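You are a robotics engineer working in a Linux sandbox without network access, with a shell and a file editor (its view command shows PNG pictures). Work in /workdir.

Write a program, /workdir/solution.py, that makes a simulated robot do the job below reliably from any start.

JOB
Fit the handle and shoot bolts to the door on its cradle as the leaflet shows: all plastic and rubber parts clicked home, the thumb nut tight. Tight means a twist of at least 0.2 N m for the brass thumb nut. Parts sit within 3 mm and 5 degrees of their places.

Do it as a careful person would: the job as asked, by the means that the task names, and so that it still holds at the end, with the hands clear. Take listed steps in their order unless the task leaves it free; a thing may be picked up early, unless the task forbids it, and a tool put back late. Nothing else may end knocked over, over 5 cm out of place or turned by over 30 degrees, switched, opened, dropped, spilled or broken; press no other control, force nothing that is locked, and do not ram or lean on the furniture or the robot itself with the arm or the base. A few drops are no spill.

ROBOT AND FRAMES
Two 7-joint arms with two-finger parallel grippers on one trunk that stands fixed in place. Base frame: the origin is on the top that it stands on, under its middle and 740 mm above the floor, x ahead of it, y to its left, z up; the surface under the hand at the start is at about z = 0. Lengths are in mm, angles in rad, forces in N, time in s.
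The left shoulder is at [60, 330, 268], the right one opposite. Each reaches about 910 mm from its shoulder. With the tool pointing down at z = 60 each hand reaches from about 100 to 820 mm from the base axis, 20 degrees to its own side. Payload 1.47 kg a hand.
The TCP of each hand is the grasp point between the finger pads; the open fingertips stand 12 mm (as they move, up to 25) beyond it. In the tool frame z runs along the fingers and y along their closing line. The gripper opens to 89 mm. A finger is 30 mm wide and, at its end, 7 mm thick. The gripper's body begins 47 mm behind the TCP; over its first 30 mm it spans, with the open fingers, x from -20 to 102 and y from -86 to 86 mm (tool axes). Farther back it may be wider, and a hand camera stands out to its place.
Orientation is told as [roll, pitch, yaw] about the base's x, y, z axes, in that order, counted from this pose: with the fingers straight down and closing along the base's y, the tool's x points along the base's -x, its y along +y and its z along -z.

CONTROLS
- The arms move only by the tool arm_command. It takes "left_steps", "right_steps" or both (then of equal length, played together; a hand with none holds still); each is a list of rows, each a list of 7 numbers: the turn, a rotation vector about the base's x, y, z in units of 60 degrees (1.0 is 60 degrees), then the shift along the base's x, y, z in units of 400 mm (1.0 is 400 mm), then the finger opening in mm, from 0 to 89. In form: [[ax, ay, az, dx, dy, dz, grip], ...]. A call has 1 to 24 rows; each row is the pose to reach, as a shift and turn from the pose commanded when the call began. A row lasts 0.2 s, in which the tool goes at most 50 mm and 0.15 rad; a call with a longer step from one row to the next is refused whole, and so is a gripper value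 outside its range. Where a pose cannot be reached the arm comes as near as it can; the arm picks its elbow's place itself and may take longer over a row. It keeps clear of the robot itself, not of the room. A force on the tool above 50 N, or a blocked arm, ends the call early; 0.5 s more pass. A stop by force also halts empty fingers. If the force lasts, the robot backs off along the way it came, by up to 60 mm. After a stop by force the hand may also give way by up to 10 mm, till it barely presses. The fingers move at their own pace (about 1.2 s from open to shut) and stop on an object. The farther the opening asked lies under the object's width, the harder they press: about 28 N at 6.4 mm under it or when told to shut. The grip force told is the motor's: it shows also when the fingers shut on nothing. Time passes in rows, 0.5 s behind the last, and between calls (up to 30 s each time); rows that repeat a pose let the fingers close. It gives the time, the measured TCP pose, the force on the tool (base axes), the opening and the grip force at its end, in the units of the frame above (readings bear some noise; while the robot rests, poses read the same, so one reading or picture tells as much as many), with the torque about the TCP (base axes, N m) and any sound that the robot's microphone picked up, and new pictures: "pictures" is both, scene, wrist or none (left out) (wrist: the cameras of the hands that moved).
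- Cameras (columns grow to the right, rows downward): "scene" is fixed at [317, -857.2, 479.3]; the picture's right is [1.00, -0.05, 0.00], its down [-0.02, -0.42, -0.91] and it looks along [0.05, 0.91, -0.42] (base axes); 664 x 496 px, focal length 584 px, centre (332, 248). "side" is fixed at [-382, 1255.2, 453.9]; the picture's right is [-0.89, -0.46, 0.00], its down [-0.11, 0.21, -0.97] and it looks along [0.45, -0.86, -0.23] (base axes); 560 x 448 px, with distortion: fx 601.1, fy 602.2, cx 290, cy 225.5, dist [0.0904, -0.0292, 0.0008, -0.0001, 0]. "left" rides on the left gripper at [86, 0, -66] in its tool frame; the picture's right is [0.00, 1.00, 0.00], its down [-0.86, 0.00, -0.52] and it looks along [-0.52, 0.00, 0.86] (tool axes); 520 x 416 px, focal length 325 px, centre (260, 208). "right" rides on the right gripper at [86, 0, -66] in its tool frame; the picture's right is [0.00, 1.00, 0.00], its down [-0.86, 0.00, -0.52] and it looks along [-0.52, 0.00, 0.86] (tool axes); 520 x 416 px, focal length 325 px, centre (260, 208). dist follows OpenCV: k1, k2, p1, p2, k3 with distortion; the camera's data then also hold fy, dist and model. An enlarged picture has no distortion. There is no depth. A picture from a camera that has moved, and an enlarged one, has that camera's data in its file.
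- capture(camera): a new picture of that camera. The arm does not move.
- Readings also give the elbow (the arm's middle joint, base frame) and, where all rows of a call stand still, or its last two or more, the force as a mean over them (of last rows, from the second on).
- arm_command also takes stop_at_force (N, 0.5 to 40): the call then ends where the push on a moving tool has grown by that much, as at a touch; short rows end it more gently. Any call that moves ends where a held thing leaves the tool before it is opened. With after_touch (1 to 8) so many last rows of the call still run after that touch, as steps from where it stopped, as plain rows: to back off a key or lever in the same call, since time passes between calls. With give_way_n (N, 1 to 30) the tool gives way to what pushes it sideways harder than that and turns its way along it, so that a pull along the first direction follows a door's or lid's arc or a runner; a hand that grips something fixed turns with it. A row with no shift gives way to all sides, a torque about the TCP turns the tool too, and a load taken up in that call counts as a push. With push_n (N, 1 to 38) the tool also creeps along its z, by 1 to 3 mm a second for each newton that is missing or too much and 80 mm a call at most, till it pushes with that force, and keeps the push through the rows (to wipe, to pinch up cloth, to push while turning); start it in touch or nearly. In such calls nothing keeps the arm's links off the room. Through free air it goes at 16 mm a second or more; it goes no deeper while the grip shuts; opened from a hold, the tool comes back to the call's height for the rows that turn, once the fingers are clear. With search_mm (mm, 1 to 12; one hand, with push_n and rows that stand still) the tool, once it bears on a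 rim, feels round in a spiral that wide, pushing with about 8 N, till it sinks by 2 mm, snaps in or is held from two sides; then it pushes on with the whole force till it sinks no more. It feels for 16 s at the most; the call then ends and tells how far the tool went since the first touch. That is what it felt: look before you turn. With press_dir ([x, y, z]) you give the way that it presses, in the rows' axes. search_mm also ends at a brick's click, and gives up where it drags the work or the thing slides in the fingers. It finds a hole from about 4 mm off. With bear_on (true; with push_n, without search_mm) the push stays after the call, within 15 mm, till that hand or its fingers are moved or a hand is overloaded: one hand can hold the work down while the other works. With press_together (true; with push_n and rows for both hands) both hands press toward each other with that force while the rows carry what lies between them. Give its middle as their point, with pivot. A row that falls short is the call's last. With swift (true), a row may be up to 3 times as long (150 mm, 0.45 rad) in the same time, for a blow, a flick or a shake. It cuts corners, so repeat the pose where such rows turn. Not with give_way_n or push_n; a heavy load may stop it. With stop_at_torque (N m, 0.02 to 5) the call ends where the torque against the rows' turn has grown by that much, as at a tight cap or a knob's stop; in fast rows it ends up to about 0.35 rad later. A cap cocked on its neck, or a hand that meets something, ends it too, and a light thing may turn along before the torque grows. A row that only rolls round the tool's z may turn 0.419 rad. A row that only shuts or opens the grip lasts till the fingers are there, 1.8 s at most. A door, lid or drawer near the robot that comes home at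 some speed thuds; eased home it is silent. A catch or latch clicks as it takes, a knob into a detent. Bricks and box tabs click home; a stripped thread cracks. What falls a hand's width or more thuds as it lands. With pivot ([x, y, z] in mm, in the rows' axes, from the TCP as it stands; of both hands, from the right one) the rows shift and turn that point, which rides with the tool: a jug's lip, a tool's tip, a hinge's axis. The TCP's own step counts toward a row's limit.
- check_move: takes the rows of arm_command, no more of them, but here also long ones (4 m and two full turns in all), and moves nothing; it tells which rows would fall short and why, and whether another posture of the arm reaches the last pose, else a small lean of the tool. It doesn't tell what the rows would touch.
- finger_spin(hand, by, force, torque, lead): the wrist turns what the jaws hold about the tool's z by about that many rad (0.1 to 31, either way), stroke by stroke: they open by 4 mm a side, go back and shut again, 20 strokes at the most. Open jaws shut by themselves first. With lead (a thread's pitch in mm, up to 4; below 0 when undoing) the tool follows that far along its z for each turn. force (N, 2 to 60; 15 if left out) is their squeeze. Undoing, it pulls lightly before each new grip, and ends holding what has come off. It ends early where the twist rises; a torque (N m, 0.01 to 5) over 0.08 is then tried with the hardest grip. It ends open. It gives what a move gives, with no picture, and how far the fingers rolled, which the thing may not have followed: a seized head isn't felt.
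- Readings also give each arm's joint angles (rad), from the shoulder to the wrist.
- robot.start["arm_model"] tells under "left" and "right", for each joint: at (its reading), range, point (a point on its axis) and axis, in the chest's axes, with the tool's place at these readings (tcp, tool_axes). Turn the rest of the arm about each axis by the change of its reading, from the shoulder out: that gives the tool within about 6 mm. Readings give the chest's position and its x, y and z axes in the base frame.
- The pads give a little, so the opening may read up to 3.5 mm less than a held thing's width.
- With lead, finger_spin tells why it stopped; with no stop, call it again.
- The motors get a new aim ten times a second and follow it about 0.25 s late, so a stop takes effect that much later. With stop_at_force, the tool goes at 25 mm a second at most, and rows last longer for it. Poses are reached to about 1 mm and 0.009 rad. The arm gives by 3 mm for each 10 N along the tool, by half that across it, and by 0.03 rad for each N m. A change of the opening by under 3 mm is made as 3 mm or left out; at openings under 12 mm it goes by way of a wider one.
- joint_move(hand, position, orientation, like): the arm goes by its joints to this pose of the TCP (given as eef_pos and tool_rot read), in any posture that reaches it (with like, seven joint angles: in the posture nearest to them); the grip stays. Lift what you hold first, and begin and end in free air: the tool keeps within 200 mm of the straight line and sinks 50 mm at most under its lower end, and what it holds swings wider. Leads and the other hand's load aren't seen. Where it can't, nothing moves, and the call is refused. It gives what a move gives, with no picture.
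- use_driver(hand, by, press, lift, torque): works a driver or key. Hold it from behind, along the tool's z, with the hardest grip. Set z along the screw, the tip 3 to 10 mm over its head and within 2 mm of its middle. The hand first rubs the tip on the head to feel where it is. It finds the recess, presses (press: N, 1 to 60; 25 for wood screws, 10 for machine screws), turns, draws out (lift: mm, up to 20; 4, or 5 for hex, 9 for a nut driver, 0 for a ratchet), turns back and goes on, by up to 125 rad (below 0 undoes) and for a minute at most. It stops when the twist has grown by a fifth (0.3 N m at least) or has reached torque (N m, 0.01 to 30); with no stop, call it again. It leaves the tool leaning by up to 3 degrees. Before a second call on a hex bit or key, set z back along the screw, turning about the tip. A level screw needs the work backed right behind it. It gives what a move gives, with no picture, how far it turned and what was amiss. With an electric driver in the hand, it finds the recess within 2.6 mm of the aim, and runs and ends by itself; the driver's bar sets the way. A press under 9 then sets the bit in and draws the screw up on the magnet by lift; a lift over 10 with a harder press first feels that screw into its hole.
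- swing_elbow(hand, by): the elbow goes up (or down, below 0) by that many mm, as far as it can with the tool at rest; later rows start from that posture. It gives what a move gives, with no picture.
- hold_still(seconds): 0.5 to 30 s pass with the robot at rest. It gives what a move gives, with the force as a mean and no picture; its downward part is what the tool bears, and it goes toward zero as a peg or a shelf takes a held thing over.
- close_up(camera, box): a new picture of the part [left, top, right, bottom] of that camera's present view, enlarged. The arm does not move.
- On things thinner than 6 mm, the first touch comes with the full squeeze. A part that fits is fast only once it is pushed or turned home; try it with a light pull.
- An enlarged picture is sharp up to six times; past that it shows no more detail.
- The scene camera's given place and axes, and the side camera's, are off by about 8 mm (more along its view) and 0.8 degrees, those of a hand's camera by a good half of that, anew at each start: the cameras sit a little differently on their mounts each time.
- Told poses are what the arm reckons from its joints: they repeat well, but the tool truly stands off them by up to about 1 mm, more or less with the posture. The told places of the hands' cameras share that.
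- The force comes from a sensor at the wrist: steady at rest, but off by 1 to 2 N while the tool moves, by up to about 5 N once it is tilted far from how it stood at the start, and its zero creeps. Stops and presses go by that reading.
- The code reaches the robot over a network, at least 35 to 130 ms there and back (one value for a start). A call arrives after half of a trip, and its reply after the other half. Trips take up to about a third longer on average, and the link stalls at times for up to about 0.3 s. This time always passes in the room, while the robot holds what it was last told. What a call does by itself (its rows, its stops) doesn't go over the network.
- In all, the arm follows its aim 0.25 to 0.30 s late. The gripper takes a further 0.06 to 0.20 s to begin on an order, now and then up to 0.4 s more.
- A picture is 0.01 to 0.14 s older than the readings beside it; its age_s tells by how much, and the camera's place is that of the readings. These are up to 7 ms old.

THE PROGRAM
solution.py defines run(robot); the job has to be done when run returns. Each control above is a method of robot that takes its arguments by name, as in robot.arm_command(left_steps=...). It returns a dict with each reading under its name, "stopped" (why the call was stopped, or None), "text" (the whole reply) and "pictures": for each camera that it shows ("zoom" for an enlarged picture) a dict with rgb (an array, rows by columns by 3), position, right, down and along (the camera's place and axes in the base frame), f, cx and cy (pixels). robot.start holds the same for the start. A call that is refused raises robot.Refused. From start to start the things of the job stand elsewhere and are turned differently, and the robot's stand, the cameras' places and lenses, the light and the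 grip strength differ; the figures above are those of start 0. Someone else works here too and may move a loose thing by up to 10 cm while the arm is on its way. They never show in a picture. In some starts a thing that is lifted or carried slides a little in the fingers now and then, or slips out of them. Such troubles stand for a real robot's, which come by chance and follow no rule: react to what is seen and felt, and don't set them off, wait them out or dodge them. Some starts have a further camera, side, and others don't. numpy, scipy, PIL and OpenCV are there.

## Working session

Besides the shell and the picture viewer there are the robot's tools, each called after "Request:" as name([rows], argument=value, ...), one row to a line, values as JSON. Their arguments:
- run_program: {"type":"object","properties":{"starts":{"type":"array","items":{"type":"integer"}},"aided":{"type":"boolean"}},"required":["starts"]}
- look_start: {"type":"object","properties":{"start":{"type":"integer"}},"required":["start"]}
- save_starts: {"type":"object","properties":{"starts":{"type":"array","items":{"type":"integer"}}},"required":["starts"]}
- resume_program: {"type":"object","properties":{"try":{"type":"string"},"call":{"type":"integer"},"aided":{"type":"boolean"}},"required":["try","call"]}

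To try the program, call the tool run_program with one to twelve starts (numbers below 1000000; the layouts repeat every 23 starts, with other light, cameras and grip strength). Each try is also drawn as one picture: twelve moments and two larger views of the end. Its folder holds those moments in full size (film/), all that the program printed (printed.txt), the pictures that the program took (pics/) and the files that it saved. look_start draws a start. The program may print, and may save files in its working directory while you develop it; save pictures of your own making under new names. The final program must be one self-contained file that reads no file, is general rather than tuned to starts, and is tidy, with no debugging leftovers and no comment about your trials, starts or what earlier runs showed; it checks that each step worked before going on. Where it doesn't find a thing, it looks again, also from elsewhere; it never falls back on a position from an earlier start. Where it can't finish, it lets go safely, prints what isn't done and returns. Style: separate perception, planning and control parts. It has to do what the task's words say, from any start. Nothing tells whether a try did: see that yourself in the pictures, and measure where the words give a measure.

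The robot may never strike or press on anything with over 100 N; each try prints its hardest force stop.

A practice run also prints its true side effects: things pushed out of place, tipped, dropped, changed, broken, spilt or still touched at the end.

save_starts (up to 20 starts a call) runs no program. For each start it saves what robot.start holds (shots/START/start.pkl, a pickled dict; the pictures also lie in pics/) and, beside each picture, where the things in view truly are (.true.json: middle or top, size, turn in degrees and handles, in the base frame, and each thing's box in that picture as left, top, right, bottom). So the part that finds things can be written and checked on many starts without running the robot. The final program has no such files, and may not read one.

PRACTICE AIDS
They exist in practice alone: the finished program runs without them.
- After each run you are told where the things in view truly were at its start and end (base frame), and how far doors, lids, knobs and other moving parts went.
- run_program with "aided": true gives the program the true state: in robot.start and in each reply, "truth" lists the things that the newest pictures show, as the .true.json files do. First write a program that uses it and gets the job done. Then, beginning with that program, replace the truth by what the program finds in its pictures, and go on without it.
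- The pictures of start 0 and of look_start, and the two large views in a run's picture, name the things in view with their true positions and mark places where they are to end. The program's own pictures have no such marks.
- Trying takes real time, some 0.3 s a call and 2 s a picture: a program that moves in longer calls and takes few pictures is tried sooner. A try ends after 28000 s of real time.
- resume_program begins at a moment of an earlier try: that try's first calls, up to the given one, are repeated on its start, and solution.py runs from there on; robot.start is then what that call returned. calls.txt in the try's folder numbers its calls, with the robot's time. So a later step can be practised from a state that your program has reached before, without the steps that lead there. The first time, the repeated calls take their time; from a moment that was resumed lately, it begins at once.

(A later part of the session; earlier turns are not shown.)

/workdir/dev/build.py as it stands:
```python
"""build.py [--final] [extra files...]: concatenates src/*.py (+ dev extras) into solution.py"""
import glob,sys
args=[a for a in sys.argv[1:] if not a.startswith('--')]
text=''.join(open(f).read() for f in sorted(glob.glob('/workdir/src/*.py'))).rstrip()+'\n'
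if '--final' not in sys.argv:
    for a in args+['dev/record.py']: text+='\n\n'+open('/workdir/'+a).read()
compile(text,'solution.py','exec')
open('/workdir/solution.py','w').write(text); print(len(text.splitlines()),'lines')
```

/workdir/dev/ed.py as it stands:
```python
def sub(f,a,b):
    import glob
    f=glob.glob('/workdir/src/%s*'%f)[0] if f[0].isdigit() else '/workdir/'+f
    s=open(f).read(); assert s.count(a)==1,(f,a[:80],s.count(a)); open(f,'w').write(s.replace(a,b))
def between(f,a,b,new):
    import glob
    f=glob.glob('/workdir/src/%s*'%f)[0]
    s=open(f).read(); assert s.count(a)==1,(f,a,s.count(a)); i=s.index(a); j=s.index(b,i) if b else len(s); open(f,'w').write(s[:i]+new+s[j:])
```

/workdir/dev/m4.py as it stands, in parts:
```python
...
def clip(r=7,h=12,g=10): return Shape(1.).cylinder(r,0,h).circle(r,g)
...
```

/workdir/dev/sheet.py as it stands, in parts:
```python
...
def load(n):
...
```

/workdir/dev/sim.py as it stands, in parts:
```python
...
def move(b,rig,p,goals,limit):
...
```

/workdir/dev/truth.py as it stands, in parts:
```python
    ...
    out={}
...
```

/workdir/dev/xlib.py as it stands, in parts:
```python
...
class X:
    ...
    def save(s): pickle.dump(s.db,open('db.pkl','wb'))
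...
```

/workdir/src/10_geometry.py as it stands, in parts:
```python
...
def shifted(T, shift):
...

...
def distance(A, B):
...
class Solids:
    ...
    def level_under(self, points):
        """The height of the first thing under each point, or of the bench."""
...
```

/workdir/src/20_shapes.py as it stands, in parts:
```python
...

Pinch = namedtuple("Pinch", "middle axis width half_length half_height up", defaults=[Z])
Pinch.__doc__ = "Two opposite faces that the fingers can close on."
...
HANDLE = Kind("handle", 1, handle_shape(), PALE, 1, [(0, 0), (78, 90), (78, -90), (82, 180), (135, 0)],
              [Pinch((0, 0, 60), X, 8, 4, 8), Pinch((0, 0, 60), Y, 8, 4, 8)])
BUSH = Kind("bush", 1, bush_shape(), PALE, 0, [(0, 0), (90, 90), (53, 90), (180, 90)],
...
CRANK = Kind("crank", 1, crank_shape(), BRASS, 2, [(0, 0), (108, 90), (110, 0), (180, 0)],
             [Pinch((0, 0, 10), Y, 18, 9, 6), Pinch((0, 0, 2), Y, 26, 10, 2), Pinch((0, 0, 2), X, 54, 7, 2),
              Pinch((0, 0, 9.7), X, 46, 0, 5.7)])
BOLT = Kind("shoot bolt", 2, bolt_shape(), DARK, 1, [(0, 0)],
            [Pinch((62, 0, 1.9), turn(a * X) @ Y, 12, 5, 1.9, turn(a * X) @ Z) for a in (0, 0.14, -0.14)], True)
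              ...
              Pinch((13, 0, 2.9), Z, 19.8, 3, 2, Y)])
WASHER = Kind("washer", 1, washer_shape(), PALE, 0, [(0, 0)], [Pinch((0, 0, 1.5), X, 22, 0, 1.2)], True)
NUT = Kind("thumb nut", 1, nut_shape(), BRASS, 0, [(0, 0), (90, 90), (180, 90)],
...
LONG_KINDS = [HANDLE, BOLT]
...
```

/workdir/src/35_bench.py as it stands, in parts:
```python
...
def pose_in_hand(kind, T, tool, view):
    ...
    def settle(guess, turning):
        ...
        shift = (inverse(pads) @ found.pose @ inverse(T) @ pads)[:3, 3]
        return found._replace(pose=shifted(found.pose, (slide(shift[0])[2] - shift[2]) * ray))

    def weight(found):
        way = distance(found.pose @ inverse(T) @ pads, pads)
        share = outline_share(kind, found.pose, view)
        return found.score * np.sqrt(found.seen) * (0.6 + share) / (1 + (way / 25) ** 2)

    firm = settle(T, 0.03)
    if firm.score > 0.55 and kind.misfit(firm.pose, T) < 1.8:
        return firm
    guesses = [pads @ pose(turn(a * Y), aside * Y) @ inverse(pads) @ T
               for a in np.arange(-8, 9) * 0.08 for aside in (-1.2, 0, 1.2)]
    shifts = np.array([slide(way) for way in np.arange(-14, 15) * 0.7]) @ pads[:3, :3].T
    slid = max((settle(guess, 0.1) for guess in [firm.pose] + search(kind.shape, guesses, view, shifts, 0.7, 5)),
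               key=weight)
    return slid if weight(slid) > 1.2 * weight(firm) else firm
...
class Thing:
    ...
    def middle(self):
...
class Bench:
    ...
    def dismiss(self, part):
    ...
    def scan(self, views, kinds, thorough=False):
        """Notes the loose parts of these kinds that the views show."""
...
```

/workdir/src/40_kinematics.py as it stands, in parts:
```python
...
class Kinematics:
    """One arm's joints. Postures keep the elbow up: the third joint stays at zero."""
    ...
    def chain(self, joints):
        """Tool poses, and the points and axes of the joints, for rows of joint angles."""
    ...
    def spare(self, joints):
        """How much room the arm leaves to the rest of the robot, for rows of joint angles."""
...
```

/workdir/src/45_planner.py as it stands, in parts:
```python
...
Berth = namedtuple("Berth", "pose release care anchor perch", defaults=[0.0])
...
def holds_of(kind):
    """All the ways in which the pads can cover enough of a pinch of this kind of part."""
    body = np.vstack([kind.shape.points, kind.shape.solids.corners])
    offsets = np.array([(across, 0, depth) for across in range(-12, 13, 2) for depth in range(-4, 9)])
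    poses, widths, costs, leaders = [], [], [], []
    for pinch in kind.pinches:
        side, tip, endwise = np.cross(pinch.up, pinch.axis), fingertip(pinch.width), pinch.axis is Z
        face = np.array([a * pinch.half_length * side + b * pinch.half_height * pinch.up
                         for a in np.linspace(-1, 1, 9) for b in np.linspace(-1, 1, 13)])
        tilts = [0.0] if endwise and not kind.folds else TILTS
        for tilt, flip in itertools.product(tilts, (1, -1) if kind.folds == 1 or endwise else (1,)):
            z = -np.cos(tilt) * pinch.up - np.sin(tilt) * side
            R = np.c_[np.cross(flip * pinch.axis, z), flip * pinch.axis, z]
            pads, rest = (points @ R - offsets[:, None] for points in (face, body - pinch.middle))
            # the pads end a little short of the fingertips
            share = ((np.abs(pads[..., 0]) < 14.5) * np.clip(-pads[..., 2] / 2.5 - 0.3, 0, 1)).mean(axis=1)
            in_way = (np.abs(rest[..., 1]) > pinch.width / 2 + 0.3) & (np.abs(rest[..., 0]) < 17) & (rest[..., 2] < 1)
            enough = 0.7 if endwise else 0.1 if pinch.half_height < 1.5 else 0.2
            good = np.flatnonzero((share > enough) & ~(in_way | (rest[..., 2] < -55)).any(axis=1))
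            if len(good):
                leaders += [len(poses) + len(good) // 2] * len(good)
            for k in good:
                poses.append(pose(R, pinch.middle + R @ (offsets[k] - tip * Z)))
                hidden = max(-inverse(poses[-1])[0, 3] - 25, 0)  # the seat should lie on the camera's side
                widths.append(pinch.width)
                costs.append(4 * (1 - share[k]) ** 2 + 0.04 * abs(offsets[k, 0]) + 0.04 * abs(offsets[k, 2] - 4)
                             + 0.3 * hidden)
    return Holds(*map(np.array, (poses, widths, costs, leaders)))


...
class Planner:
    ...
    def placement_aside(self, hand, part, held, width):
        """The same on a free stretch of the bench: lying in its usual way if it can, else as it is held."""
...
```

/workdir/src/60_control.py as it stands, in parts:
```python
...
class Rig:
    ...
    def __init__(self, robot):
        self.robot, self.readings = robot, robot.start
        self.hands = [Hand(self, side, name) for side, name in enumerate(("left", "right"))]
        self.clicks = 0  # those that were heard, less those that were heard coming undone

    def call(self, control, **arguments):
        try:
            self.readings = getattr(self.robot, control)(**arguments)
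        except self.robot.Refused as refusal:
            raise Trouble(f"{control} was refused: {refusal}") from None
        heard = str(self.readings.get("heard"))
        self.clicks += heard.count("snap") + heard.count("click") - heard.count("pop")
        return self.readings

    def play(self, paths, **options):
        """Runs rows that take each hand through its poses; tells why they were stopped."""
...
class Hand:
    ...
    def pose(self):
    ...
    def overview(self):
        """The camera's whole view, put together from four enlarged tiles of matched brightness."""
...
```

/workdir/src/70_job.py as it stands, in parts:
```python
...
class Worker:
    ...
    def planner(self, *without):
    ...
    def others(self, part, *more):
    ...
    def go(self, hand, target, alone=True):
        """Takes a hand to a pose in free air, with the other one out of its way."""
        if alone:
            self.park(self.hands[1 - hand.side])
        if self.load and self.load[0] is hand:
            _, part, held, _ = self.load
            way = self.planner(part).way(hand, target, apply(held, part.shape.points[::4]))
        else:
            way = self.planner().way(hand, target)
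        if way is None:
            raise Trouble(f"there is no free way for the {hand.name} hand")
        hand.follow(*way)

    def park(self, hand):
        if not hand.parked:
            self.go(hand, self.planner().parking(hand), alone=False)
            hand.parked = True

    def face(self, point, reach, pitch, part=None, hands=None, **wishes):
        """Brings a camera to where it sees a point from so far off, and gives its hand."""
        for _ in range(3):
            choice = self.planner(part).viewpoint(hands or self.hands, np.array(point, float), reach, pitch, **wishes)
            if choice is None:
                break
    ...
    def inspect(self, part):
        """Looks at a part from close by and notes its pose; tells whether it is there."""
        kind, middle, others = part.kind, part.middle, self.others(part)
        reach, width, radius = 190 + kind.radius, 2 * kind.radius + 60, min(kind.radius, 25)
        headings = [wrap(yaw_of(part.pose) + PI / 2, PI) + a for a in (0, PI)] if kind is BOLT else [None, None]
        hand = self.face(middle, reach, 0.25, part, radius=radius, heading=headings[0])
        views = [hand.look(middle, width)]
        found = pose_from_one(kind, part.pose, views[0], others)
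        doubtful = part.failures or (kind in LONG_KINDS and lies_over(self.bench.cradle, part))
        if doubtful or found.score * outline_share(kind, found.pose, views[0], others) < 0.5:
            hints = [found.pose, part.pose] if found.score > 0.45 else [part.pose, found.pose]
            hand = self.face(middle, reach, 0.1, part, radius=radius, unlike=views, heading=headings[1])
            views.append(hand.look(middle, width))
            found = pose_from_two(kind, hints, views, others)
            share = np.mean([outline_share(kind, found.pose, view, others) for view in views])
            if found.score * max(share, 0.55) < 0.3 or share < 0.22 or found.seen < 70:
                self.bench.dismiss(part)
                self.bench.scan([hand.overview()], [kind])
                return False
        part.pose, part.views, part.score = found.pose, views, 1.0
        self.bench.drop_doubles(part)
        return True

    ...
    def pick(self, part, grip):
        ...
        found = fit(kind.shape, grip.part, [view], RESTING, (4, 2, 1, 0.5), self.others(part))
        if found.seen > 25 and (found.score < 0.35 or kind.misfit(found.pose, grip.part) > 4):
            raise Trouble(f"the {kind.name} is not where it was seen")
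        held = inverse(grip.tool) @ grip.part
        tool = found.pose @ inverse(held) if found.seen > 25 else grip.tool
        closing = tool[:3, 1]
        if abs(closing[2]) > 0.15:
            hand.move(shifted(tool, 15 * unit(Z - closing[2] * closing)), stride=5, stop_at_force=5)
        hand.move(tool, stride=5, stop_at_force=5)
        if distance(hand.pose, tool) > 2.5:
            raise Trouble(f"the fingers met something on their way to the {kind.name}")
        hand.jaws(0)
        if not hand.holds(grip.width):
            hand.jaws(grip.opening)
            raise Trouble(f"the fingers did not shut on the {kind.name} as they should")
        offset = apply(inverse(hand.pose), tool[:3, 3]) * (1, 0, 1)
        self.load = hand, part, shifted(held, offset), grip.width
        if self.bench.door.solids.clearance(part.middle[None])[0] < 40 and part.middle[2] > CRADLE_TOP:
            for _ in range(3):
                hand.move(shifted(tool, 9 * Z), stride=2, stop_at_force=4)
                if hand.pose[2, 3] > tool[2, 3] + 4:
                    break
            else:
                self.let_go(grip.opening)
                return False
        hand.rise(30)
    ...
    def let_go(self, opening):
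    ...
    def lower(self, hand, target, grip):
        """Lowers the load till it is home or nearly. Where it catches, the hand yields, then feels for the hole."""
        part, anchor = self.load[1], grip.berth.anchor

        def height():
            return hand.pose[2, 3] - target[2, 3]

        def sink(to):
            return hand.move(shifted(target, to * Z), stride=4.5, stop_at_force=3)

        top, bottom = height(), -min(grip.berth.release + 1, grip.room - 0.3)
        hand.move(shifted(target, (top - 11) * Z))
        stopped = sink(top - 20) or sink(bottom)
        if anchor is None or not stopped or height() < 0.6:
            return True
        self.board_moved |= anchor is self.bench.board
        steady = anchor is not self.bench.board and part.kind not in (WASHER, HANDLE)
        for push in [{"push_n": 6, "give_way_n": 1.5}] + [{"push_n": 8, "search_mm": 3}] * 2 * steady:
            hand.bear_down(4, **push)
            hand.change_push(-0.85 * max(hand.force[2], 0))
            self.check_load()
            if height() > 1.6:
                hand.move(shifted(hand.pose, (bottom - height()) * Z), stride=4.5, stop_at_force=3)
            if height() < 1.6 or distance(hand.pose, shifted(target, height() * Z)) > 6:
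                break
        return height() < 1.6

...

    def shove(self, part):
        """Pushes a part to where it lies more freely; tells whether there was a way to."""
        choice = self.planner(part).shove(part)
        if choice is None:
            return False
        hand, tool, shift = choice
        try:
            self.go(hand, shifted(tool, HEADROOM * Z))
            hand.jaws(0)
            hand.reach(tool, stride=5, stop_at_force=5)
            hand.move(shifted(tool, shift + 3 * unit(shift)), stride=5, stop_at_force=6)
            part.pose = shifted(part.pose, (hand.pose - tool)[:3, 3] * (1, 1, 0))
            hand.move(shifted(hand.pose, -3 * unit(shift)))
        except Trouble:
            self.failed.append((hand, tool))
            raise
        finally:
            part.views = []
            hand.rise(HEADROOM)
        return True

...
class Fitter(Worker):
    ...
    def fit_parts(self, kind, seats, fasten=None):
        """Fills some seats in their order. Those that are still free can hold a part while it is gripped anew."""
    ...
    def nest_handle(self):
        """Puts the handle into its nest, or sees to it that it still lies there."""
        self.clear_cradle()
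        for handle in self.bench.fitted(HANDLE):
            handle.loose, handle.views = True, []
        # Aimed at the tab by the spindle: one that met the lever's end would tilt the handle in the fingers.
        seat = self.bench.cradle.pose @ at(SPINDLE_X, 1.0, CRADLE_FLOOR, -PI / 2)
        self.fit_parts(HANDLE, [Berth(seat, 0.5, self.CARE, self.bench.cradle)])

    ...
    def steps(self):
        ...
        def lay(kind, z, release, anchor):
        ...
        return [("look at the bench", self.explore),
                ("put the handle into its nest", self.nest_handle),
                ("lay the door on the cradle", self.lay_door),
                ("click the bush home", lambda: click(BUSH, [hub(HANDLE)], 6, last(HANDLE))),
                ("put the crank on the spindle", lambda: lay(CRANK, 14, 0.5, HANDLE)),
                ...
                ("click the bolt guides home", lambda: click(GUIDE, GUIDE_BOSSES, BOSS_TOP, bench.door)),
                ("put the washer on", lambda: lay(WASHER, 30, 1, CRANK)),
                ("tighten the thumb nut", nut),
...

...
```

```bash
cd /workdir && cat src/40_kinematics.py; grep -h "would meet\|would come\|out of reach" runs/02[0-9]*/out.txt | cut -c1-60,100-330 | head -30; cat dev/refused.py
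```

```text
# ======================================================================================
# Planning
# ======================================================================================

class Kinematics:
    """One arm's joints. Postures keep the elbow up: the third joint stays at zero."""

    SOLVED = [0, 1, 3, 4, 5, 6]

    def __init__(self, model, chest):
        self.zero = np.array(model["at"])
        self.limits = np.array(model["range"])
        self.points = apply(chest, model["point"])
        self.axes = unit(np.array(model["axis"]) @ chest[:3, :3].T)
        self.tool = chest @ pose(Rotation.from_matrix(np.array(model["tool_axes"]).T).as_matrix(), model["tcp"])
        self.shoulder = self.points[0]

    def chain(self, joints):
        """Tool poses, and the points and axes of the joints, for rows of joint angles."""
        joints = np.atleast_2d(joints)
        R, p = np.tile(np.eye(3), (len(joints), 1, 1)), np.zeros((len(joints), 3))
        points, axes = [], []
        for point, axis, a in zip(self.points, self.axes, (joints - self.zero).T):
            points.append(R @ point + p)
            axes.append(R @ axis)
            K = np.cross(np.eye(3), axis)
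            R = R @ (np.eye(3) + np.sin(a)[:, None, None] * K + (1 - np.cos(a))[:, None, None] * (K @ K))
            p = points[-1] - R @ point
        tools = np.tile(np.eye(4), (len(joints), 1, 1))
        tools[:, :3, :3], tools[:, :3, 3] = R @ self.tool[:3, :3], R @ self.tool[:3, 3] + p
        return tools, np.stack(points, axis=1), np.stack(axes, axis=1)

    def solve(self, targets):
        """Joint angles for tool poses, and how far each posture keeps from the arm's limits.

        That room is in rad; it is below zero where the pose is out of reach.
        """
        targets = np.reshape(targets, (-1, 4, 4))
        joints = np.tile([0.0, 0.0, 0.0, 2.0, 0.0, 1.2, 0.0], (len(targets), 1))
        wrist = targets[:, :3, 3] - 247 * targets[:, :3, 2] - self.shoulder
        joints[:, 0] = np.arctan2(wrist[:, 1], wrist[:, 0]) * np.sign(self.axes[0, 2])
        tools, _, axes = self.chain(joints)
        twist = Rotation.from_matrix(targets[:, :3, :3] @ tools[:, :3, :3].transpose(0, 2, 1)).as_quat()
        joints[:, 6] = 2 * np.arctan2((twist[:, :3] * axes[:, 6]).sum(axis=1), twist[:, 3])
        for _ in range(16):
            tools, points, axes = self.chain(joints)
            error = np.c_[turn_vector(targets[:, :3, :3] @ tools[:, :3, :3].transpose(0, 2, 1)),
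                          (targets[:, :3, 3] - tools[:, :3, 3]) / 300]
            if np.abs(error).max() < 1e-3:
                break
            J = np.concatenate([axes, np.cross(axes, tools[:, None, :3, 3] - points) / 300], axis=2)[:, self.SOLVED]
            step = np.linalg.solve(J @ J.transpose(0, 2, 1) + 1e-3 * np.eye(6), J @ error[..., None])[..., 0]
            joints[:, self.SOLVED] += step / np.maximum(np.abs(step).max(axis=1, keepdims=True) / 0.5, 1)
        joints[:, [0, 4, 6]] = wrap(joints[:, [0, 4, 6]])
        room = np.minimum(joints - self.limits[:, 0], self.limits[:, 1] - joints) * (1, 1, 1, 2, 1, 1, 1)
        room = np.minimum.reduce([room.min(axis=1), joints[:, 5] - 0.15, joints[:, 3] - 0.6])
        return joints, np.where(np.abs(error).max(axis=1) < 3e-3, room, -1.0)

    def spare(self, joints):
        """How much room the arm leaves to the rest of the robot, for rows of joint angles."""
        tools, points, _ = self.chain(joints)
        limbs = [(points[:, 4] + share * (points[:, 3] - points[:, 4]), 78) for share in (0.2, 0.4, 0.6)]
        limbs += [(points[:, 4], 70), (points[:, 6], 62)]
        limbs += [(tools[:, :3, :3] @ np.array(point, float) + tools[:, :3, 3], radius)
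                  for point, radius in (((0, 0, -110), 50), ((0, 0, -20), 70), ((93, 0, -83), 30))]
        x, y, z = self.shoulder
        posts = [(x, -y, z, z + 200, 121), (x, -y, 0, z, 45), (0, 0, 0, 70, 20), (-60, 0, 0, 600, 36)]
        pairs = [*itertools.product(limbs, posts), (limbs[-1], (x, y, 0, 200, 60))]
        return np.min([np.linalg.norm(limb - np.clip(limb, (x, y, low), (x, y, high)), axis=1) - radius - girth
                       for (limb, radius), (x, y, low, high, girth) in pairs], axis=0)

    def forearm(self, joints):
        """Points on the underside of the forearm and the wrist, for rows of joint angles."""
        points = self.chain(joints)[1]
        line = points[:, 4, None] + (points[:, 3] - points[:, 4])[:, None] * np.array([[0], [0.3], [0.6]])
        hull = np.array([(0, 0, -62), (60, 0, -30), (-60, 0, -30), (0, 60, -30), (0, -60, -30)])
        return (line[:, :, None] + hull).reshape(len(points), -1, 3)


#156 t215.5 arm_c  r 235.8,383.2,140.6 0.012,0.217,-1.801 F0f reach, approached as far as the arm can': 'row 2 (row 2: the arm would meet the other arm; short by 32.0 mm and 0.052 rad)'}
#157 t216.3 arm_c  r 235.9,383.2,140.7 0.012,0.218,-1.801 F-of reach, approached as far as the arm can': 'row 1 (row 1: the arm would meet the other arm; short by 32.0 mm and 0.052 rad)'}
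#421 t598.2 arm_c  l 228.6,-315.6,85.0 0.007,0.003,-2.709 F-f reach, approached as far as the arm can': 'row 4 (row 4: the arm would meet the other arm; short by 10.0 mm and 0.017 rad)', 'stops so far': '1, the hardest at 63 N'}
#422 t599.0 arm_c  l 228.7,-315.3,85.1 0.007,0.002,-2.709 F0f reach, approached as far as the arm can': 'row 1 (row 1: the arm would meet the other arm; short by 11.0 mm and 0.017 rad)', 'stops so far': '1, the hardest at 63 N'}
#423 t600.0 arm_c  l 229.0,-314.8,118.3 0.007,0.003,-2.709 Fof reach, approached as far as the arm can': 'row 2 (row 2: the arm would meet the other arm; short by 6.0 mm and 0.0 rad)', 'stops so far': '1, the hardest at 63 N'}
#424 t602.7 arm_c  l 229.0,-314.9,119.0 0.007,0.003,-2.709 Fof reach, approached as far as the arm can': 'row 1 (row 1: the arm would meet the other arm; short by 30.0 mm and 0.0 rad)', 'stops so far': '1, the hardest at 63 N'}
#425 t603.5 arm_c  l 229.0,-314.9,119.0 0.007,0.003,-2.709 Fof reach, approached as far as the arm can': 'row 1 (row 1: the arm would meet the other arm; short by 20.0 mm and 0.0 rad)', 'stops so far': '1, the hardest at 63 N'}
#454 t654.1 arm_c  l 391.3,-314.6,258.2 0.026,1.035,2.751 F0 reach, approached as far as the arm can': 'row 4 (row 4: the arm would meet the other arm; short by 23.0 mm and 0.035 rad)', 'stops so far': '1, the hardest at 63 N'}
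#455 t654.9 arm_c  l 391.5,-314.3,258.5 0.026,1.035,2.752 F0 reach, approached as far as the arm can': 'row 1 (row 1: the arm would meet the other arm; short by 30.0 mm and 0.052 rad)', 'stops so far': '1, the hardest at 63 N'}
#458 t658.0 arm_c  l 387.5,-321.8,272.7 0.03,1.037,2.742 F0.reach, approached as far as the arm can': 'row 1 (row 1: the arm would meet the other arm; short by 14.0 mm and 0.0 rad)', 'stops so far': '1, the hardest at 63 N'}
#459 t658.8 arm_c  l 387.4,-321.8,272.3 0.028,1.035,2.74 F0.reach, approached as far as the arm can': 'row 1 (row 1: the arm would meet the other arm; short by 40.0 mm and 0.017 rad)', 'stops so far': '1, the hardest at 63 N'}
#460 t659.6 arm_c  l 387.4,-321.8,272.3 0.028,1.035,2.742 F0 reach, approached as far as the arm can': 'row 1 (row 1: the arm would meet the other arm; short by 40.0 mm and 0.017 rad)', 'stops so far': '1, the hardest at 63 N'}
#463 t662.2 arm_c  l 383.5,-327.8,281.3 0.032,1.04,2.735 F0.reach, approached as far as the arm can': 'row 1 (row 1: the arm would meet the other arm; short by 12.0 mm and 0.0 rad)', 'stops so far': '1, the hardest at 63 N'}
#464 t663.8 arm_c  l 383.0,-328.0,280.9 0.033,1.04,2.737 F0.reach, approached as far as the arm can': 'row 1 (row 1: the arm would meet the other arm; short by 41.0 mm and 0.017 rad)', 'stops so far': '1, the hardest at 63 N'}
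#465 t664.6 arm_c  l 383.0,-328.0,280.9 0.033,1.04,2.737 F0.reach, approached as far as the arm can': 'row 1 (row 1: the arm would meet the other arm; short by 41.0 mm and 0.017 rad)', 'stops so far': '1, the hardest at 63 N'}
#493 t698.3 arm_c  l 152.4,-255.0,118.0 -0.244,0.967,0.737 F of reach, approached as far as the arm can': 'row 1 (row 1: the arm would meet the other arm; short by 7.0 mm and 0.105 rad)', 'stops so far': '1, the hardest at 63 N'}
#494 t699.1 arm_c  l 151.3,-255.0,118.0 -0.257,0.96,0.717 F-f reach, approached as far as the arm can': 'row 1 (row 1: the arm would meet the other arm; short by 5.0 mm and 0.087 rad)', 'stops so far': '1, the hardest at 63 N'}
#523 t751.6 arm_c  r 209.9,-660.1,603.3 0.0,-0.002,0.789 F-0 reach, approached as far as the arm can': 'row 2 (row 2: the arm is stretched; short by 7.0 mm and 0.0 rad)', 'stops so far': '1, the hardest at 63 N'}
#524 t753.6 arm_c  r 209.8,-659.8,603.5 0.0,-0.002,0.789 F-0 reach, approached as far as the arm can': 'row 1 (row 1: the arm is stretched; short by 20.0 mm and 0.0 rad)', 'stops so far': '1, the hardest at 63 N'}
#525 t755.5 arm_c  r 209.8,-659.7,603.5 0.0,-0.002,0.789 F0.reach, approached as far as the arm can': 'row 1 (row 1: the arm is stretched; short by 20.0 mm and 0.0 rad)', 'stops so far': '1, the hardest at 63 N'}
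#526 t757.6 arm_c  r 209.8,-659.7,603.5 0.0,-0.002,0.789 F0.reach, approached as far as the arm can': 'row 1 (row 1: the arm is stretched; short by 20.0 mm and 0.0 rad)', 'stops so far': '1, the hardest at 63 N'}
#527 t759.7 arm_c  r 209.7,-659.7,603.5 0.0,-0.002,0.789 F0. reach, approached as far as the arm can': 'row 1 (row 1: the arm is stretched; short by 20.0 mm and 0.0 rad)', 'stops so far': '1, the hardest at 63 N'}
#528 t761.7 arm_c  r 209.8,-659.7,603.5 0.0,-0.002,0.789 F0.reach, approached as far as the arm can': 'row 1 (row 1: the arm is stretched; short by 20.0 mm and 0.0 rad)', 'stops so far': '1, the hardest at 63 N'}
#529 t763.7 arm_c  r 209.8,-659.7,603.5 0.0,-0.002,0.789 F0.reach, approached as far as the arm can': 'row 1 (row 1: the arm is stretched; short by 20.0 mm and 0.0 rad)', 'stops so far': '1, the hardest at 63 N'}
#530 t765.8 arm_c  r 209.8,-659.7,603.5 0.0,-0.002,0.789 F-0 reach, approached as far as the arm can': 'row 1 (row 1: the arm is stretched; short by 20.0 mm and 0.0 rad)', 'stops so far': '1, the hardest at 63 N'}
#531 t767.6 arm_c  r 209.8,-659.7,603.4 0.0,-0.002,0.789 F0.reach, approached as far as the arm can': 'row 1 (row 1: the arm is stretched; short by 20.0 mm and 0.0 rad)', 'stops so far': '1, the hardest at 63 N'}
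#532 t769.4 arm_c  r 209.8,-659.7,603.5 0.0,-0.002,0.789 F0.reach, approached as far as the arm can': 'row 1 (row 1: the arm is stretched; short by 20.0 mm and 0.0 rad)', 'stops so far': '1, the hardest at 63 N'}
#336 t464.3 arm_c  l 203.1,-357.2,131.7 0.005,0.248,0.584 F0 reach, approached as far as the arm can': 'row 4 (row 4: the arm would meet the other arm; short by 34.0 mm and 0.07 rad)'}
#337 t465.9 arm_c  l 204.1,-357.8,131.6 0.005,0.248,0.586 F0 reach, approached as far as the arm can': 'row 1 (row 1: the arm would meet the other arm; short by 33.0 mm and 0.052 rad)'}
#350 t494.6 arm_c  l 197.0,-360.8,162.0 0.0,-0.175,-2.801 F0 reach, approached as far as the arm can': 'row 4 (row 4: the arm would meet the other arm; short by 38.0 mm and 0.035 rad)'}
import sys; sys.path.insert(0,'/workdir/dev')
from lib import *
for d in sys.argv[1:]:
    run,start=map(int,d.split(':')); log=readlog(run,start); last=log[0][2]
    for i,(n,kw,r) in enumerate(log):
        if isinstance(r,str):
            h=kw.get('hand','left'); print(d,i,h[0],np.round(last[h+'_eef_pos']).tolist(),np.round(last[h+'_joint angles'],1).tolist(),'->',np.round(kw.get('position',0)).tolist(),np.round(kw.get('like',0),1).tolist(),r[:30])
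        elif 'left_eef_pos' in r:
            for k,v in r.items():
                if 'out of reach' in k: print(d,i,'SHORT',k[:5],v[:90])
            last=r
```

```bash
cd /workdir && cat > dev/body.py <<'EOF'
import sys,glob,pickle; sys.path.insert(0,'/workdir/dev')
from lib import *
np.set_printoptions(precision=2,suppress=True,linewidth=220)
allp=[]
for fn in sorted(glob.glob('/workdir/runs/02[0-9]*/log.pkl')):
    f=open(fn,'rb'); L=[]
    while True:
        try: n,kw,r=pickle.load(f)
        except Exception: break
        if isinstance(r,dict) and 'left_eef_pos' in r: r.pop('pictures',None); L.append((n,kw,r))
    st=L[0][2]
    if 'arm_model' not in st: continue
    chest=pose(np.array(st["chest axes"]).T, st["chest position"])
    K={h:Kinematics(st['arm_model'][h],chest) for h in('left','right')}
    for n,kw,r in L[1:]:
        for h in K:
            if kw.get('hand')==h or h+'_steps' in kw:
                q=np.array(r[h+'_joint angles']); T,P,_=K[h].chain(q); why=[v for k,v in r.items() if k.startswith(h) and 'out of reach' in k]
                s=np.array([1,1 if h=='left' else -1,1])
                bad=bool(why and "body" in why[0])
                allp.append((bad,*(P[0,4]*s),*(P[0,6]*s),*(T[0,:3,3]*s),*q))
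                if bad: print(fn[14:-8],h[0],q,'elbow',(P[0,3]*s).round(),'wrist',(P[0,4]*s).round(),'j7',(P[0,6]*s).round(),'tcp',(T[0,:3,3]*s).round(),'spare',K[h].spare([q]).round())
allp=np.array(allp); np.save('/tmp/allp.npy',allp)
ok=allp[allp[:,0]==0]
d=np.linalg.norm(ok[:,1:3]-(0,0),axis=1); print('ok, wrist nearest the middle'); 
for row in ok[np.argsort(d)[:60:3]]: print(row[1:4].round(),row[4:7].round(),row[7:10].round(),row[10:])
EOF
python dev/body.py
```

```text
029_start13 r [ 1.78 -0.54  0.05  3.15 -0.56  1.19 -0.42] elbow [ 80. 435. 546.] wrist [ 25. 200. 291.] j7 [ 58. 182. 174.] tcp [150. 233.  67.] spare [69.]
029_start13 r [ 1.69 -0.45  0.24  3.1  -0.47  1.18  2.72] elbow [ 58. 413. 554.] wrist [  9. 191. 287.] j7 [ 46. 176. 170.] tcp [143. 229.  70.] spare [41.]
029_start13 r [ 2.3  -0.65 -0.62  3.12 -0.84  1.4   2.94] elbow [177. 416. 528.] wrist [ 41. 189. 298.] j7 [ 60. 181. 176.] tcp [150. 232.  68.] spare [45.]
029_start13 r [ 2.28 -0.76 -0.55  3.11 -0.79  1.51  2.89] elbow [192. 442. 511.] wrist [ 39. 191. 318.] j7 [ 60. 181. 197.] tcp [149. 232.  88.] spare [45.]
029_start13 r [ 1.84 -0.46  0.05  3.11 -0.57  1.17 -0.39] elbow [ 80. 411. 554.] wrist [ 14. 191. 288.] j7 [ 45. 174. 170.] tcp [142. 221.  66.] spare [76.]
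029_start13 r [ 1.91 -0.45  0.09  3.13 -0.6   1.14  2.74] elbow [ 83. 408. 555.] wrist [  1. 201. 283.] j7 [ 31. 179. 166.] tcp [135. 212.  62.] spare [51.]
ok, wrist nearest the middle
[ 72. -68. 369.] [  75. -125.  260.] [ 78. -99. 112.] [ 1.49  0.15  0.05  2.18 -0.04  0.99 -0.14]
[ 75. -67. 339.] [  77. -125.  230.] [ 81. -98.  83.] [ 1.48  0.21  0.06  2.21 -0.05  0.9  -0.14]
[ 76. -67. 284.] [  76. -125.  176.] [ 80. -99.  28.] [ 1.47  0.33  0.07  2.23 -0.07  0.76 -0.11]
[ 75. -68. 340.] [  78. -127.  232.] [  81. -102.   84.] [ 1.48  0.21  0.05  2.2  -0.05  0.9  -0.14]
[ 75. -70. 284.] [  76. -127.  175.] [  80. -100.   28.] [ 1.48  0.34  0.06  2.22 -0.07  0.77 -0.12]
[112.   5. 374.] [125. -87. 293.] [ 151. -113.  147.] [ 1.19 -0.07  0.22  2.43 -0.24  0.59  0.81]
[113.   6. 274.] [124. -69. 177.] [123. -69.  27.] [ 1.38  0.19  0.03  2.49 -0.01  0.46  1.02]
[113.   6. 328.] [125. -69. 231.] [124. -69.  82.] [ 1.29  0.04  0.12  2.47 -0.    0.64  1.02]
[116.   4. 345.] [125. -88. 263.] [ 151. -114.  118.] [ 1.19  0.01  0.21  2.45 -0.31  0.5   0.87]
[125.  -4. 369.] [139. -76. 270.] [131. -74. 120.] [ 1.18 -0.02  0.2   2.4   0.07  0.79  1.07]
[127.  12. 371.] [143. -62. 274.] [143. -62. 125.] [ 1.3  -0.07  0.06  2.45  0.    0.77  1.2 ]
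[125.  26. 332.] [141. -48. 234.] [141. -47.  85.] [ 1.22 -0.02  0.14  2.53  0.    0.64  1.19]
[129.  11. 277.] [146. -60. 177.] [122. -64.  30.] [ 1.15  0.18  0.21  2.5   0.28  0.49 -1.87]
[130.  11. 306.] [146. -60. 207.] [122. -64.  60.] [ 1.14  0.09  0.22  2.49  0.27  0.59 -1.85]
[132.  10. 331.] [147. -61. 232.] [121. -65.  84.] [ 1.15  0.03  0.2   2.47  0.27  0.67 -1.85]
[ 95.  96. 432.] [118. -16. 386.] [119. -94. 258.] [ 1.39 -0.5   0.02  2.64  0.2   0.47 -0.3 ]
[135. -28. 473.] [172. -95. 377.] [221. -82. 236.] [ 1.17 -0.09  0.18  2.14 -0.37  1.13 -1.36]
[130.  56. 334.] [150. -19. 238.] [151. -20.  88.] [ 1.24 -0.12  0.08  2.62  0.02  0.62  1.3 ]
[140. -26. 373.] [ 156. -100.  276.] [ 157. -100.  126.] [ 1.28  0.05  0.07  2.3  -0.01  0.79 -1.56]
[132.  54. 329.] [152. -20. 233.] [152. -21.  83.] [ 1.26 -0.09  0.06  2.62  0.01  0.61  1.3 ]
```

```bash
cd /workdir && cat > /tmp/b2.py <<'EOF'
import numpy as np
np.set_printoptions(precision=2,suppress=True,linewidth=220)
a=np.load('/tmp/allp.npy')
d=np.linalg.norm(a[:,1:3]-(60,330),axis=1)
i=np.argsort(-a[:,13])[:45]
for k in i: print(int(a[k,0]),a[k,1:4].round(),'d%.0f'%d[k],a[k,7:10].round(),a[k,10:])
EOF
python /tmp/b2.py; python - <<'EOF'
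import pickle
s=pickle.load(open('/workdir/shots/0/start.pkl','rb')); print(s['arm_model']['left']['range'])
EOF
```

```text
0 [184. 381. 298.] d134 [169. 524.  84.] [-0.39 -0.6   0.    3.15 -1.02  0.98  2.4 ]
0 [184. 381. 298.] d134 [169. 524.  84.] [-0.4  -0.6   0.    3.15 -1.02  0.98  2.4 ]
1 [ 25. 200. 291.] d135 [150. 233.  67.] [ 1.78 -0.54  0.05  3.15 -0.56  1.19 -0.42]
0 [184. 380. 303.] d133 [170. 524.  89.] [-0.4  -0.62  0.01  3.15 -0.99  0.99  2.37]
0 [ 23. 202. 308.] d134 [150. 233.  85.] [ 1.81 -0.65  0.04  3.14 -0.52  1.29 -0.47]
0 [ 23. 202. 308.] d134 [150. 232.  85.] [ 1.81 -0.65  0.04  3.14 -0.52  1.29 -0.47]
0 [ 21. 205. 318.] d131 [151. 234.  97.] [ 1.82 -0.73  0.05  3.14 -0.5   1.36 -0.52]
0 [168. 356. 357.] d111 [242. 375. 110.] [-0.27 -1.02  0.03  3.13  0.04  1.03  2.08]
1 [  1. 201. 283.] d142 [135. 212.  62.] [ 1.91 -0.45  0.09  3.13 -0.6   1.14  2.74]
0 [166. 291. 355.] d113 [239. 264. 109.] [ 0.34 -1.    0.01  3.13  0.01  1.    0.08]
0 [167. 290. 354.] d114 [239. 265. 107.] [ 0.34 -0.99  0.01  3.13  0.01  1.    0.08]
0 [166. 290. 355.] d114 [239. 264. 108.] [ 0.35 -0.99  0.01  3.13  0.01  1.    0.08]
0 [ -2. 206. 304.] d139 [135. 212.  85.] [ 1.96 -0.59  0.08  3.13 -0.55  1.26  2.66]
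0 [ -3. 208. 310.] d137 [134. 212.  91.] [ 1.95 -0.64  0.1   3.13 -0.52  1.3   2.63]
0 [ -2. 206. 304.] d139 [134. 212.  85.] [ 1.96 -0.59  0.08  3.13 -0.55  1.26  2.66]
0 [168. 291. 354.] d115 [241. 266. 108.] [ 0.34 -0.99  0.01  3.13  0.01  1.    0.08]
0 [169. 293. 354.] d115 [242. 267. 108.] [ 0.34 -0.99 -0.    3.13 -0.    0.99  0.07]
0 [170. 291. 354.] d116 [243. 263. 108.] [ 0.36 -0.98 -0.02  3.12 -0.02  0.98 -1.47]
0 [191. 390. 280.] d144 [171. 524.  60.] [-0.45 -0.42  0.02  3.12 -1.14  0.88  2.56]
0 [167. 356. 362.] d110 [242. 375. 115.] [-0.27 -1.04  0.03  3.12  0.04  1.06  2.08]
0 [171. 356. 358.] d114 [242. 375. 110.] [-0.27 -1.01  0.03  3.12  0.04  1.03  2.08]
0 [197. 376. 271.] d145 [297. 436.  40.] [-0.52 -0.36  0.21  3.12  0.36  0.22  2.78]
0 [169. 290. 356.] d116 [241. 266. 109.] [ 0.34 -0.98  0.01  3.12  0.01  1.    0.08]
0 [171. 292. 354.] d117 [242. 267. 107.] [ 0.34 -0.97 -0.    3.12 -0.    0.99  0.07]
0 [184. 357. 338.] d127 [260. 372.  92.] [-0.21 -0.84 -0.    3.12  0.    0.86  1.37]
0 [198. 376. 271.] d145 [297. 436.  41.] [-0.52 -0.36  0.21  3.12  0.36  0.22  2.78]
1 [ 41. 189. 298.] d142 [150. 232.  68.] [ 2.3  -0.65 -0.62  3.12 -0.84  1.4   2.94]
0 [170. 276. 347.] d123 [238. 313. 101.] [ 0.42 -0.91  0.04  3.12 -0.32  1.07  2.18]
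0 [170. 275. 347.] d123 [238. 313. 101.] [ 0.42 -0.91  0.04  3.12 -0.32  1.07  2.18]
0 [186. 356. 337.] d129 [261. 375.  91.] [-0.23 -0.82  0.02  3.12  0.02  0.84  1.08]
0 [ 73. 187. 298.] d144 [144. 119.  60.] [ 1.41 -0.54  0.08  3.12 -0.7   0.63 -1.08]
0 [186. 356. 338.] d129 [260. 374.  92.] [-0.23 -0.83  0.03  3.12  0.02  0.86  1.08]
0 [ 99. 205. 335.] d131 [255. 229. 130.] [ 1.36 -0.8  -0.08  3.12 -0.91  1.27  2.31]
0 [186. 357. 339.] d129 [259. 372.  91.] [-0.21 -0.83  0.    3.12  0.    0.86  1.37]
0 [183. 356. 343.] d126 [259. 372.  97.] [-0.21 -0.87  0.    3.12 -0.    0.89  1.37]
0 [167. 290. 360.] d114 [238. 265. 113.] [ 0.34 -1.01  0.01  3.12  0.01  1.03  0.08]
0 [173. 312. 360.] d115 [230. 304. 108.] [ 0.12 -1.    0.03  3.12  0.04  1.11  0.13]
0 [171. 289. 355.] d119 [240. 265. 108.] [ 0.34 -0.96  0.01  3.11  0.01  1.    0.08]
0 [ 39. 192. 315.] d139 [150. 233.  86.] [ 2.3  -0.76 -0.57  3.11 -0.8   1.52  2.91]
0 [168. 291. 360.] d115 [240. 266. 114.] [ 0.34 -1.    0.01  3.11  0.01  1.03  0.08]
1 [ 14. 191. 288.] d146 [142. 221.  66.] [ 1.84 -0.46  0.05  3.11 -0.57  1.17 -0.39]
0 [169. 293. 360.] d116 [241. 268. 113.] [ 0.34 -1.   -0.    3.11 -0.    1.03  0.07]
0 [196. 378. 301.] d144 [296. 436.  70.] [-0.56 -0.56  0.23  3.11  0.33  0.43  2.81]
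0 [ 10. 196. 308.] d143 [142. 222.  87.] [ 1.88 -0.59  0.05  3.11 -0.53  1.29 -0.45]
0 [185. 357. 344.] d128 [258. 374.  97.] [-0.23 -0.86  0.02  3.11  0.02  0.89  1.08]
[[-3.05433, 3.05433], [-2.02458, 2.05949], [-3.05433, 3.05433], [-0.05236, 3.15905], [-3.05433, 3.05433], [-1.65806, 3.10669], [-3.05433, 3.05433]]
```

```bash
cd /workdir/dev && cat > e32.py <<'EOF'
from ed import *
# pinch costs, washer holds
sub('20','''Pinch = namedtuple("Pinch", "middle axis width half_length half_height up", defaults=[Z])''','''Pinch = namedtuple("Pinch", "middle axis width half_length half_height up cost", defaults=[Z, 0.0])''')
sub('20','''Pinch((0, 0, 60), Y, 8, 4, 8)])''','''Pinch((0, 0, 60), Y, 8, 4, 8, cost=1.5)])''')
sub('20','''[Pinch((0, 0, 1.5), X, 22, 0, 1.2)]''','''[Pinch((0, 0, 1.5), X, 22, 2.5, 1.2)]''')
sub('45','''            share = ((np.abs(pads[..., 0]) < 14.5) * np.clip(-pads[..., 2] / 2.5 - 0.3, 0, 1)).mean(axis=1)
''','''            cover = (np.abs(pads[..., 0]) < 14.5) * np.clip(-pads[..., 2] / 2.5 - 0.3, 0, 1)
            share = cover.mean(axis=1) * (cover.max(axis=1) > 0.85)
''')
sub('45','''                             + 0.3 * hidden)''','''                             + 0.3 * hidden + pinch.cost)''')
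sub('70','''lay(WASHER, 30, 1, CRANK)''','''lay(WASHER, 30, 3, CRANK)''')
sub('70','''        hand.move(tool, stride=5, stop_at_force=5)
        if distance(hand.pose, tool) > 2.5:
''','''        dip = grip.room + 0.5 if kind in (WASHER, BOLT) and grip.room < 2 else 0  # thin parts are taken at the ground
        hand.move(shifted(tool, -dip * Z), stride=5, stop_at_force=5)
        if distance(hand.pose, shifted(tool, -dip * Z)) > 2.5:
''')
# own body
sub('40','''        posts = [(x, -y, z, z + 200, 121), (x, -y, 0, z, 45), (0, 0, 0, 70, 20), (-60, 0, 0, 600, 36)]
        pairs = [*itertools.product(limbs, posts), (limbs[-1], (x, y, 0, 200, 60))]
        return np.min([np.linalg.norm(limb - np.clip(limb, (x, y, low), (x, y, high)), axis=1) - radius - girth
                       for (limb, radius), (x, y, low, high, girth) in pairs], axis=0)
''','''        posts = [((x, -y, z), 200 * Z, 121), ((x, -y, 0), z * Z, 45), ((0, 0, 0), 70 * Z, 20), ((-60, 0, 0), 600 * Z, 36)]
        column, chest = ((x, y, 0), 200 * Z, 60), ((-10, -260, 200), 520 * Y, 42)
        pairs = [*itertools.product(limbs, posts), (limbs[-1], column), (limbs[3], chest)]
        return np.min([np.linalg.norm(limb - np.clip(limb, start, start + span), axis=1) - radius - girth
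                       for (limb, radius), (start, span, girth) in pairs], axis=0)
''')
# where a load was lost
sub('60','''        self.clicks = 0  # those that were heard, less those that were heard coming undone
''','''        self.clicks = 0  # those that were heard, less those that were heard coming undone
        self.loss = {}  # where the hands stood when a held thing fell
''')
sub('60','''        return self.readings

    def play(''','''        if "left the tool" in str(self.readings["stopped"]):
            self.loss = {hand: hand.pose for hand in self.hands}
        return self.readings

    def play(''')
sub('70','''        self.load = hand, part, shifted(held, offset), grip.width
''','''        self.load, self.rig.loss = (hand, part, shifted(held, offset), grip.width), {}
''')
between('70','''        _, part, held, _ = self.load
        part.pose = hand.pose @ held
        if hand.gap < 1.5:''','''    def shove(self, part):''','''        _, part, held, _ = self.load
        for _ in range(3):
            part.pose = hand.pose @ held
            grip = hand.gap > 1.5 and self.planner(part).placement_aside(hand, part, held, hand.gap + 2)
            try:
                if grip:
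                    self.go(hand, shifted(grip.tool, 40 * Z))
                break
            except Trouble:
                self.failed.append((hand, grip.tool))
        if hand.gap > 1.5:
            hand.move(shifted(hand.pose, -hand.pose[2, 3] * Z), stride=5, stop_at_force=3)
            self.let_go(min(hand.gap + 12, 89))
        else:
            part.pose, self.load = self.rig.loss.get(hand, hand.pose) @ held, None
            part.pose = shifted(part.pose, (self.others(part).level_under(part.middle) + 8 - part.middle[2]) * Z)

''')
sub('70','''            if found.score * max(share, 0.55) < 0.3 or share < 0.22 or found.seen < 70:
                self.bench.dismiss(part)
                self.bench.scan([hand.overview()], [kind])
''','''            if found.score * max(share, 0.55) < (0.22 if kind is HANDLE else 0.3) or share < 0.22 or found.seen < 70:
                self.bench.dismiss(part)
                self.bench.scan([hand.overview()], [kind], thorough=kind in LONG_KINDS)
''')
sub('35','''    firm = settle(T, 0.03)''','''    firm = settle(T, 0.008)''')
sub('70','''        for push in [{"push_n": 6, "give_way_n": 1.5}] + [{"push_n": 8, "search_mm": 3}] * 2 * steady:
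''','''        yielding, feeling = {"push_n": 6, "give_way_n": 1.5}, {"push_n": 8, "search_mm": 3}
        for push in [yielding] + [feeling if steady else yielding] * 2:
''')
sub('70','''        self.fit_parts(HANDLE, [Berth(seat, 0.5, self.CARE''','''        self.fit_parts(HANDLE, [Berth(seat, 2.5, self.CARE''')
EOF
PYTHONPATH=. python e32.py && cd .. && python dev/build.py dev/trace.py && cat dev/sim.py
```

```text
2641 lines
"""planner on the true layouts"""
import time
from lib import *
from truth import things
NAMES={'handle':HANDLE,'crank':CRANK,'shoot bolt':BOLT,'washer':WASHER,'bush':BUSH,'clip':CLIP,'buffer':BUFFER,'guide':GUIDE,'nut':NUT}
def true_pose(t):
    k=next(v for n,v in NAMES.items() if n in t['name']); yaw,tilt=np.radians([t['yaw'],t['tilt']])
    if 5<t['tilt']<175: R=turn((yaw+PI/2)*Z)@turn(tilt*X)
    else: R=turn((yaw+(0 if k in(HANDLE,BOLT) else PI/2))*Z)@turn(tilt*X)
    T=pose(R,np.array(t['centre'])-R@k.middle)
    low=apply(T,k.shape.solids.corners)[:,2].min(); g=min((0,12,14,17,21.5),key=lambda z:abs(z-low))
    return k,shifted(T,(g-low)*Z) if abs(g-low)<1.6 else T
LEAF=[-62,-45,13,3,5,0,3,10,4,20,0,5,0,65,-3,30,0,39,29,16]
def mkbench(s):
    T=things(s); b=Bench(); g=lambda n:[t for t in T if n in t['name']]
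    d=g('panel')[0]; w=g('washer')[0]['centre']; cy=round((w[1]+255-25)/50)*50+25
    b.door=b.add(DOOR,at(d['centre'][0]-4,d['centre'][1],0,np.radians(d['yaw']+90))); b.cradle=b.add(CRADLE,at(274.5,cy))
    b.board=b.add(BOARD,at(w[0]-90,w[1]-54)); bs=g('shoot bolt'); m=np.mean([t['centre'] for t in bs],axis=0)
    b.add(RACK,at(m[0],m[1],0,np.radians(bs[0]['yaw'])))
    b.foreign=robot_room()+next_bench_room().placed(at(y=cy))+LEAFLET.solids.placed(at(549,cy+LEAF[s]))+other_kit_room().placed(at(314,cy+550))+LEAFLET.solids.placed(at(530,cy+800))
    for t in T:
        if 'panel' not in t['name']: k,P=true_pose(t); b.add(k.shape,P,k,1.0)
    class R: start=pickle.load(open('/workdir/shots/%d/start.pkl'%s,'rb'))
    return b,R
def seats(b,k):
    D=b.cradle.pose@at(z=52)
    return {HANDLE:[(D@at(-15,0,-40,-PI/2),.5)],BUSH:[(D@at(-15,0,6),2.5)],CRANK:[(D@at(-15,0,14),.5)],BOLT:[(D@at(-15-20*s,0,18.2,s*PI/2),4) for s in(1,-1)],CLIP:[(D@at(-15+20*s,0,22),2.5) for s in(1,-1)],
     GUIDE:[(D@at(x,y,18.2),2.5) for x,y in GUIDE_BOSSES],WASHER:[(D@at(-15,0,30),1)],NUT:[(D@at(-15,0,33),6.5)],BUFFER:[(D@at(x,y,12),2.5) for x,y in BUFFER_BOSSES]}[k]
def desc(g): return '%s%.0f° w%.0f/%.0f r%.1f'%(g.hand.name[0],np.degrees(angle(g.tool[:3,2],-Z)),g.width,g.opening,g.room)
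def teleport(rig,hand,T):
    rig.readings=dict(rig.readings); n=hand.name
    rig.readings[n+'_eef_pos']=T[:3,3]; rig.readings[n+'_tool_rot']=Rotation.from_matrix(T[:3,:3]@TOOL_DOWN).as_euler('xyz'); rig.readings[n+'_joint angles']=hand.kinematics.solve(T)[0][0]; rig.readings[n+'_finger_gap']=30.
def ways(rig,P,a,z):
    teleport(rig,a.hand,P.parking(a.hand)); out=''
    for g in (a,z):
        T=shifted(g.tool,55*Z); out+='' if P.way(g.hand,T) else ' NOWAY'; teleport(rig,g.hand,T)
    return out
def move(b,rig,p,goals,limit):
    k=p.kind; lines=[]; worst=0
    for hop in range(6):
        t=time.time(); P=Planner(b,rig.hands,[p]); c,a,z=P.journey(p,goals)
        if a is None:
            t=time.time(); sh=P.shove(p); print('  NO PLAN',k.name,p.middle.round(),np.degrees(angle(p.pose[:3,2],Z)).round(),'shove',sh and (sh[0].name,sh[1][:3,3].round(),round(np.degrees(angle(sh[1][:3,2],-Z))),sh[2].round()),'%.1fs'%(time.time()-t))
            if not sh: return False
            p.pose=shifted(p.pose,sh[2]); continue
        hold=inverse(a.part)@a.tool; w=ways(rig,P,a,z); done=not goals or z.berth is goals[0]; worst=max(worst,c+100*bool(w))
        lines.append('%s c%.1f %s>%s %s tip%s%s'%(p.middle.round().astype(int).tolist(),c,desc(a),desc(z),'goal' if done else '',apply(hold,fingertip(a.width)*Z).round(1).tolist(),w)); p.pose=z.berth.pose
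        if done: break
    if worst>limit: print('  ',k.name,' | '.join(lines))
    return True
if __name__=='__main__':
 limit=float(sys.argv[1])
 for s in map(int,sys.argv[2:]):
  b,R=mkbench(s); rig=Rig(R); print('START',s)
  for p in b.loose():
    if np.all(np.abs(apply(inverse(b.cradle.pose),p.middle)[:2])<(76,196)): move(b,rig,p,[],limit/2)
  for k in(HANDLE,BUSH,CRANK,BOLT,CLIP,GUIDE,WASHER,NUT,BUFFER):
    if k is BUSH:
        g=Planner(b,rig.hands,[b.door]).door_grips(b.door.pose,b.cradle.pose@at(z=52))
        if g is None or limit<1: print('   door',g and [(x[:3,3].round().tolist(),round(np.degrees(angle(x[:3,2],-Z)))) for x in g.values()])
        b.door.pose=b.cradle.pose@at(z=52)
    S=[Berth(T,rel,10,b.door) for T,rel in seats(b,k)]
    ps=b.loose([k])
    if k is BOLT: ps.sort(key=lambda p:-p.middle[1])
    for i,p in enumerate(ps):
        move(b,rig,p,S[i:],limit*(1 if k in(GUIDE,BUFFER) else .4))
        p.pose=S[i].pose; p.loose=False
```

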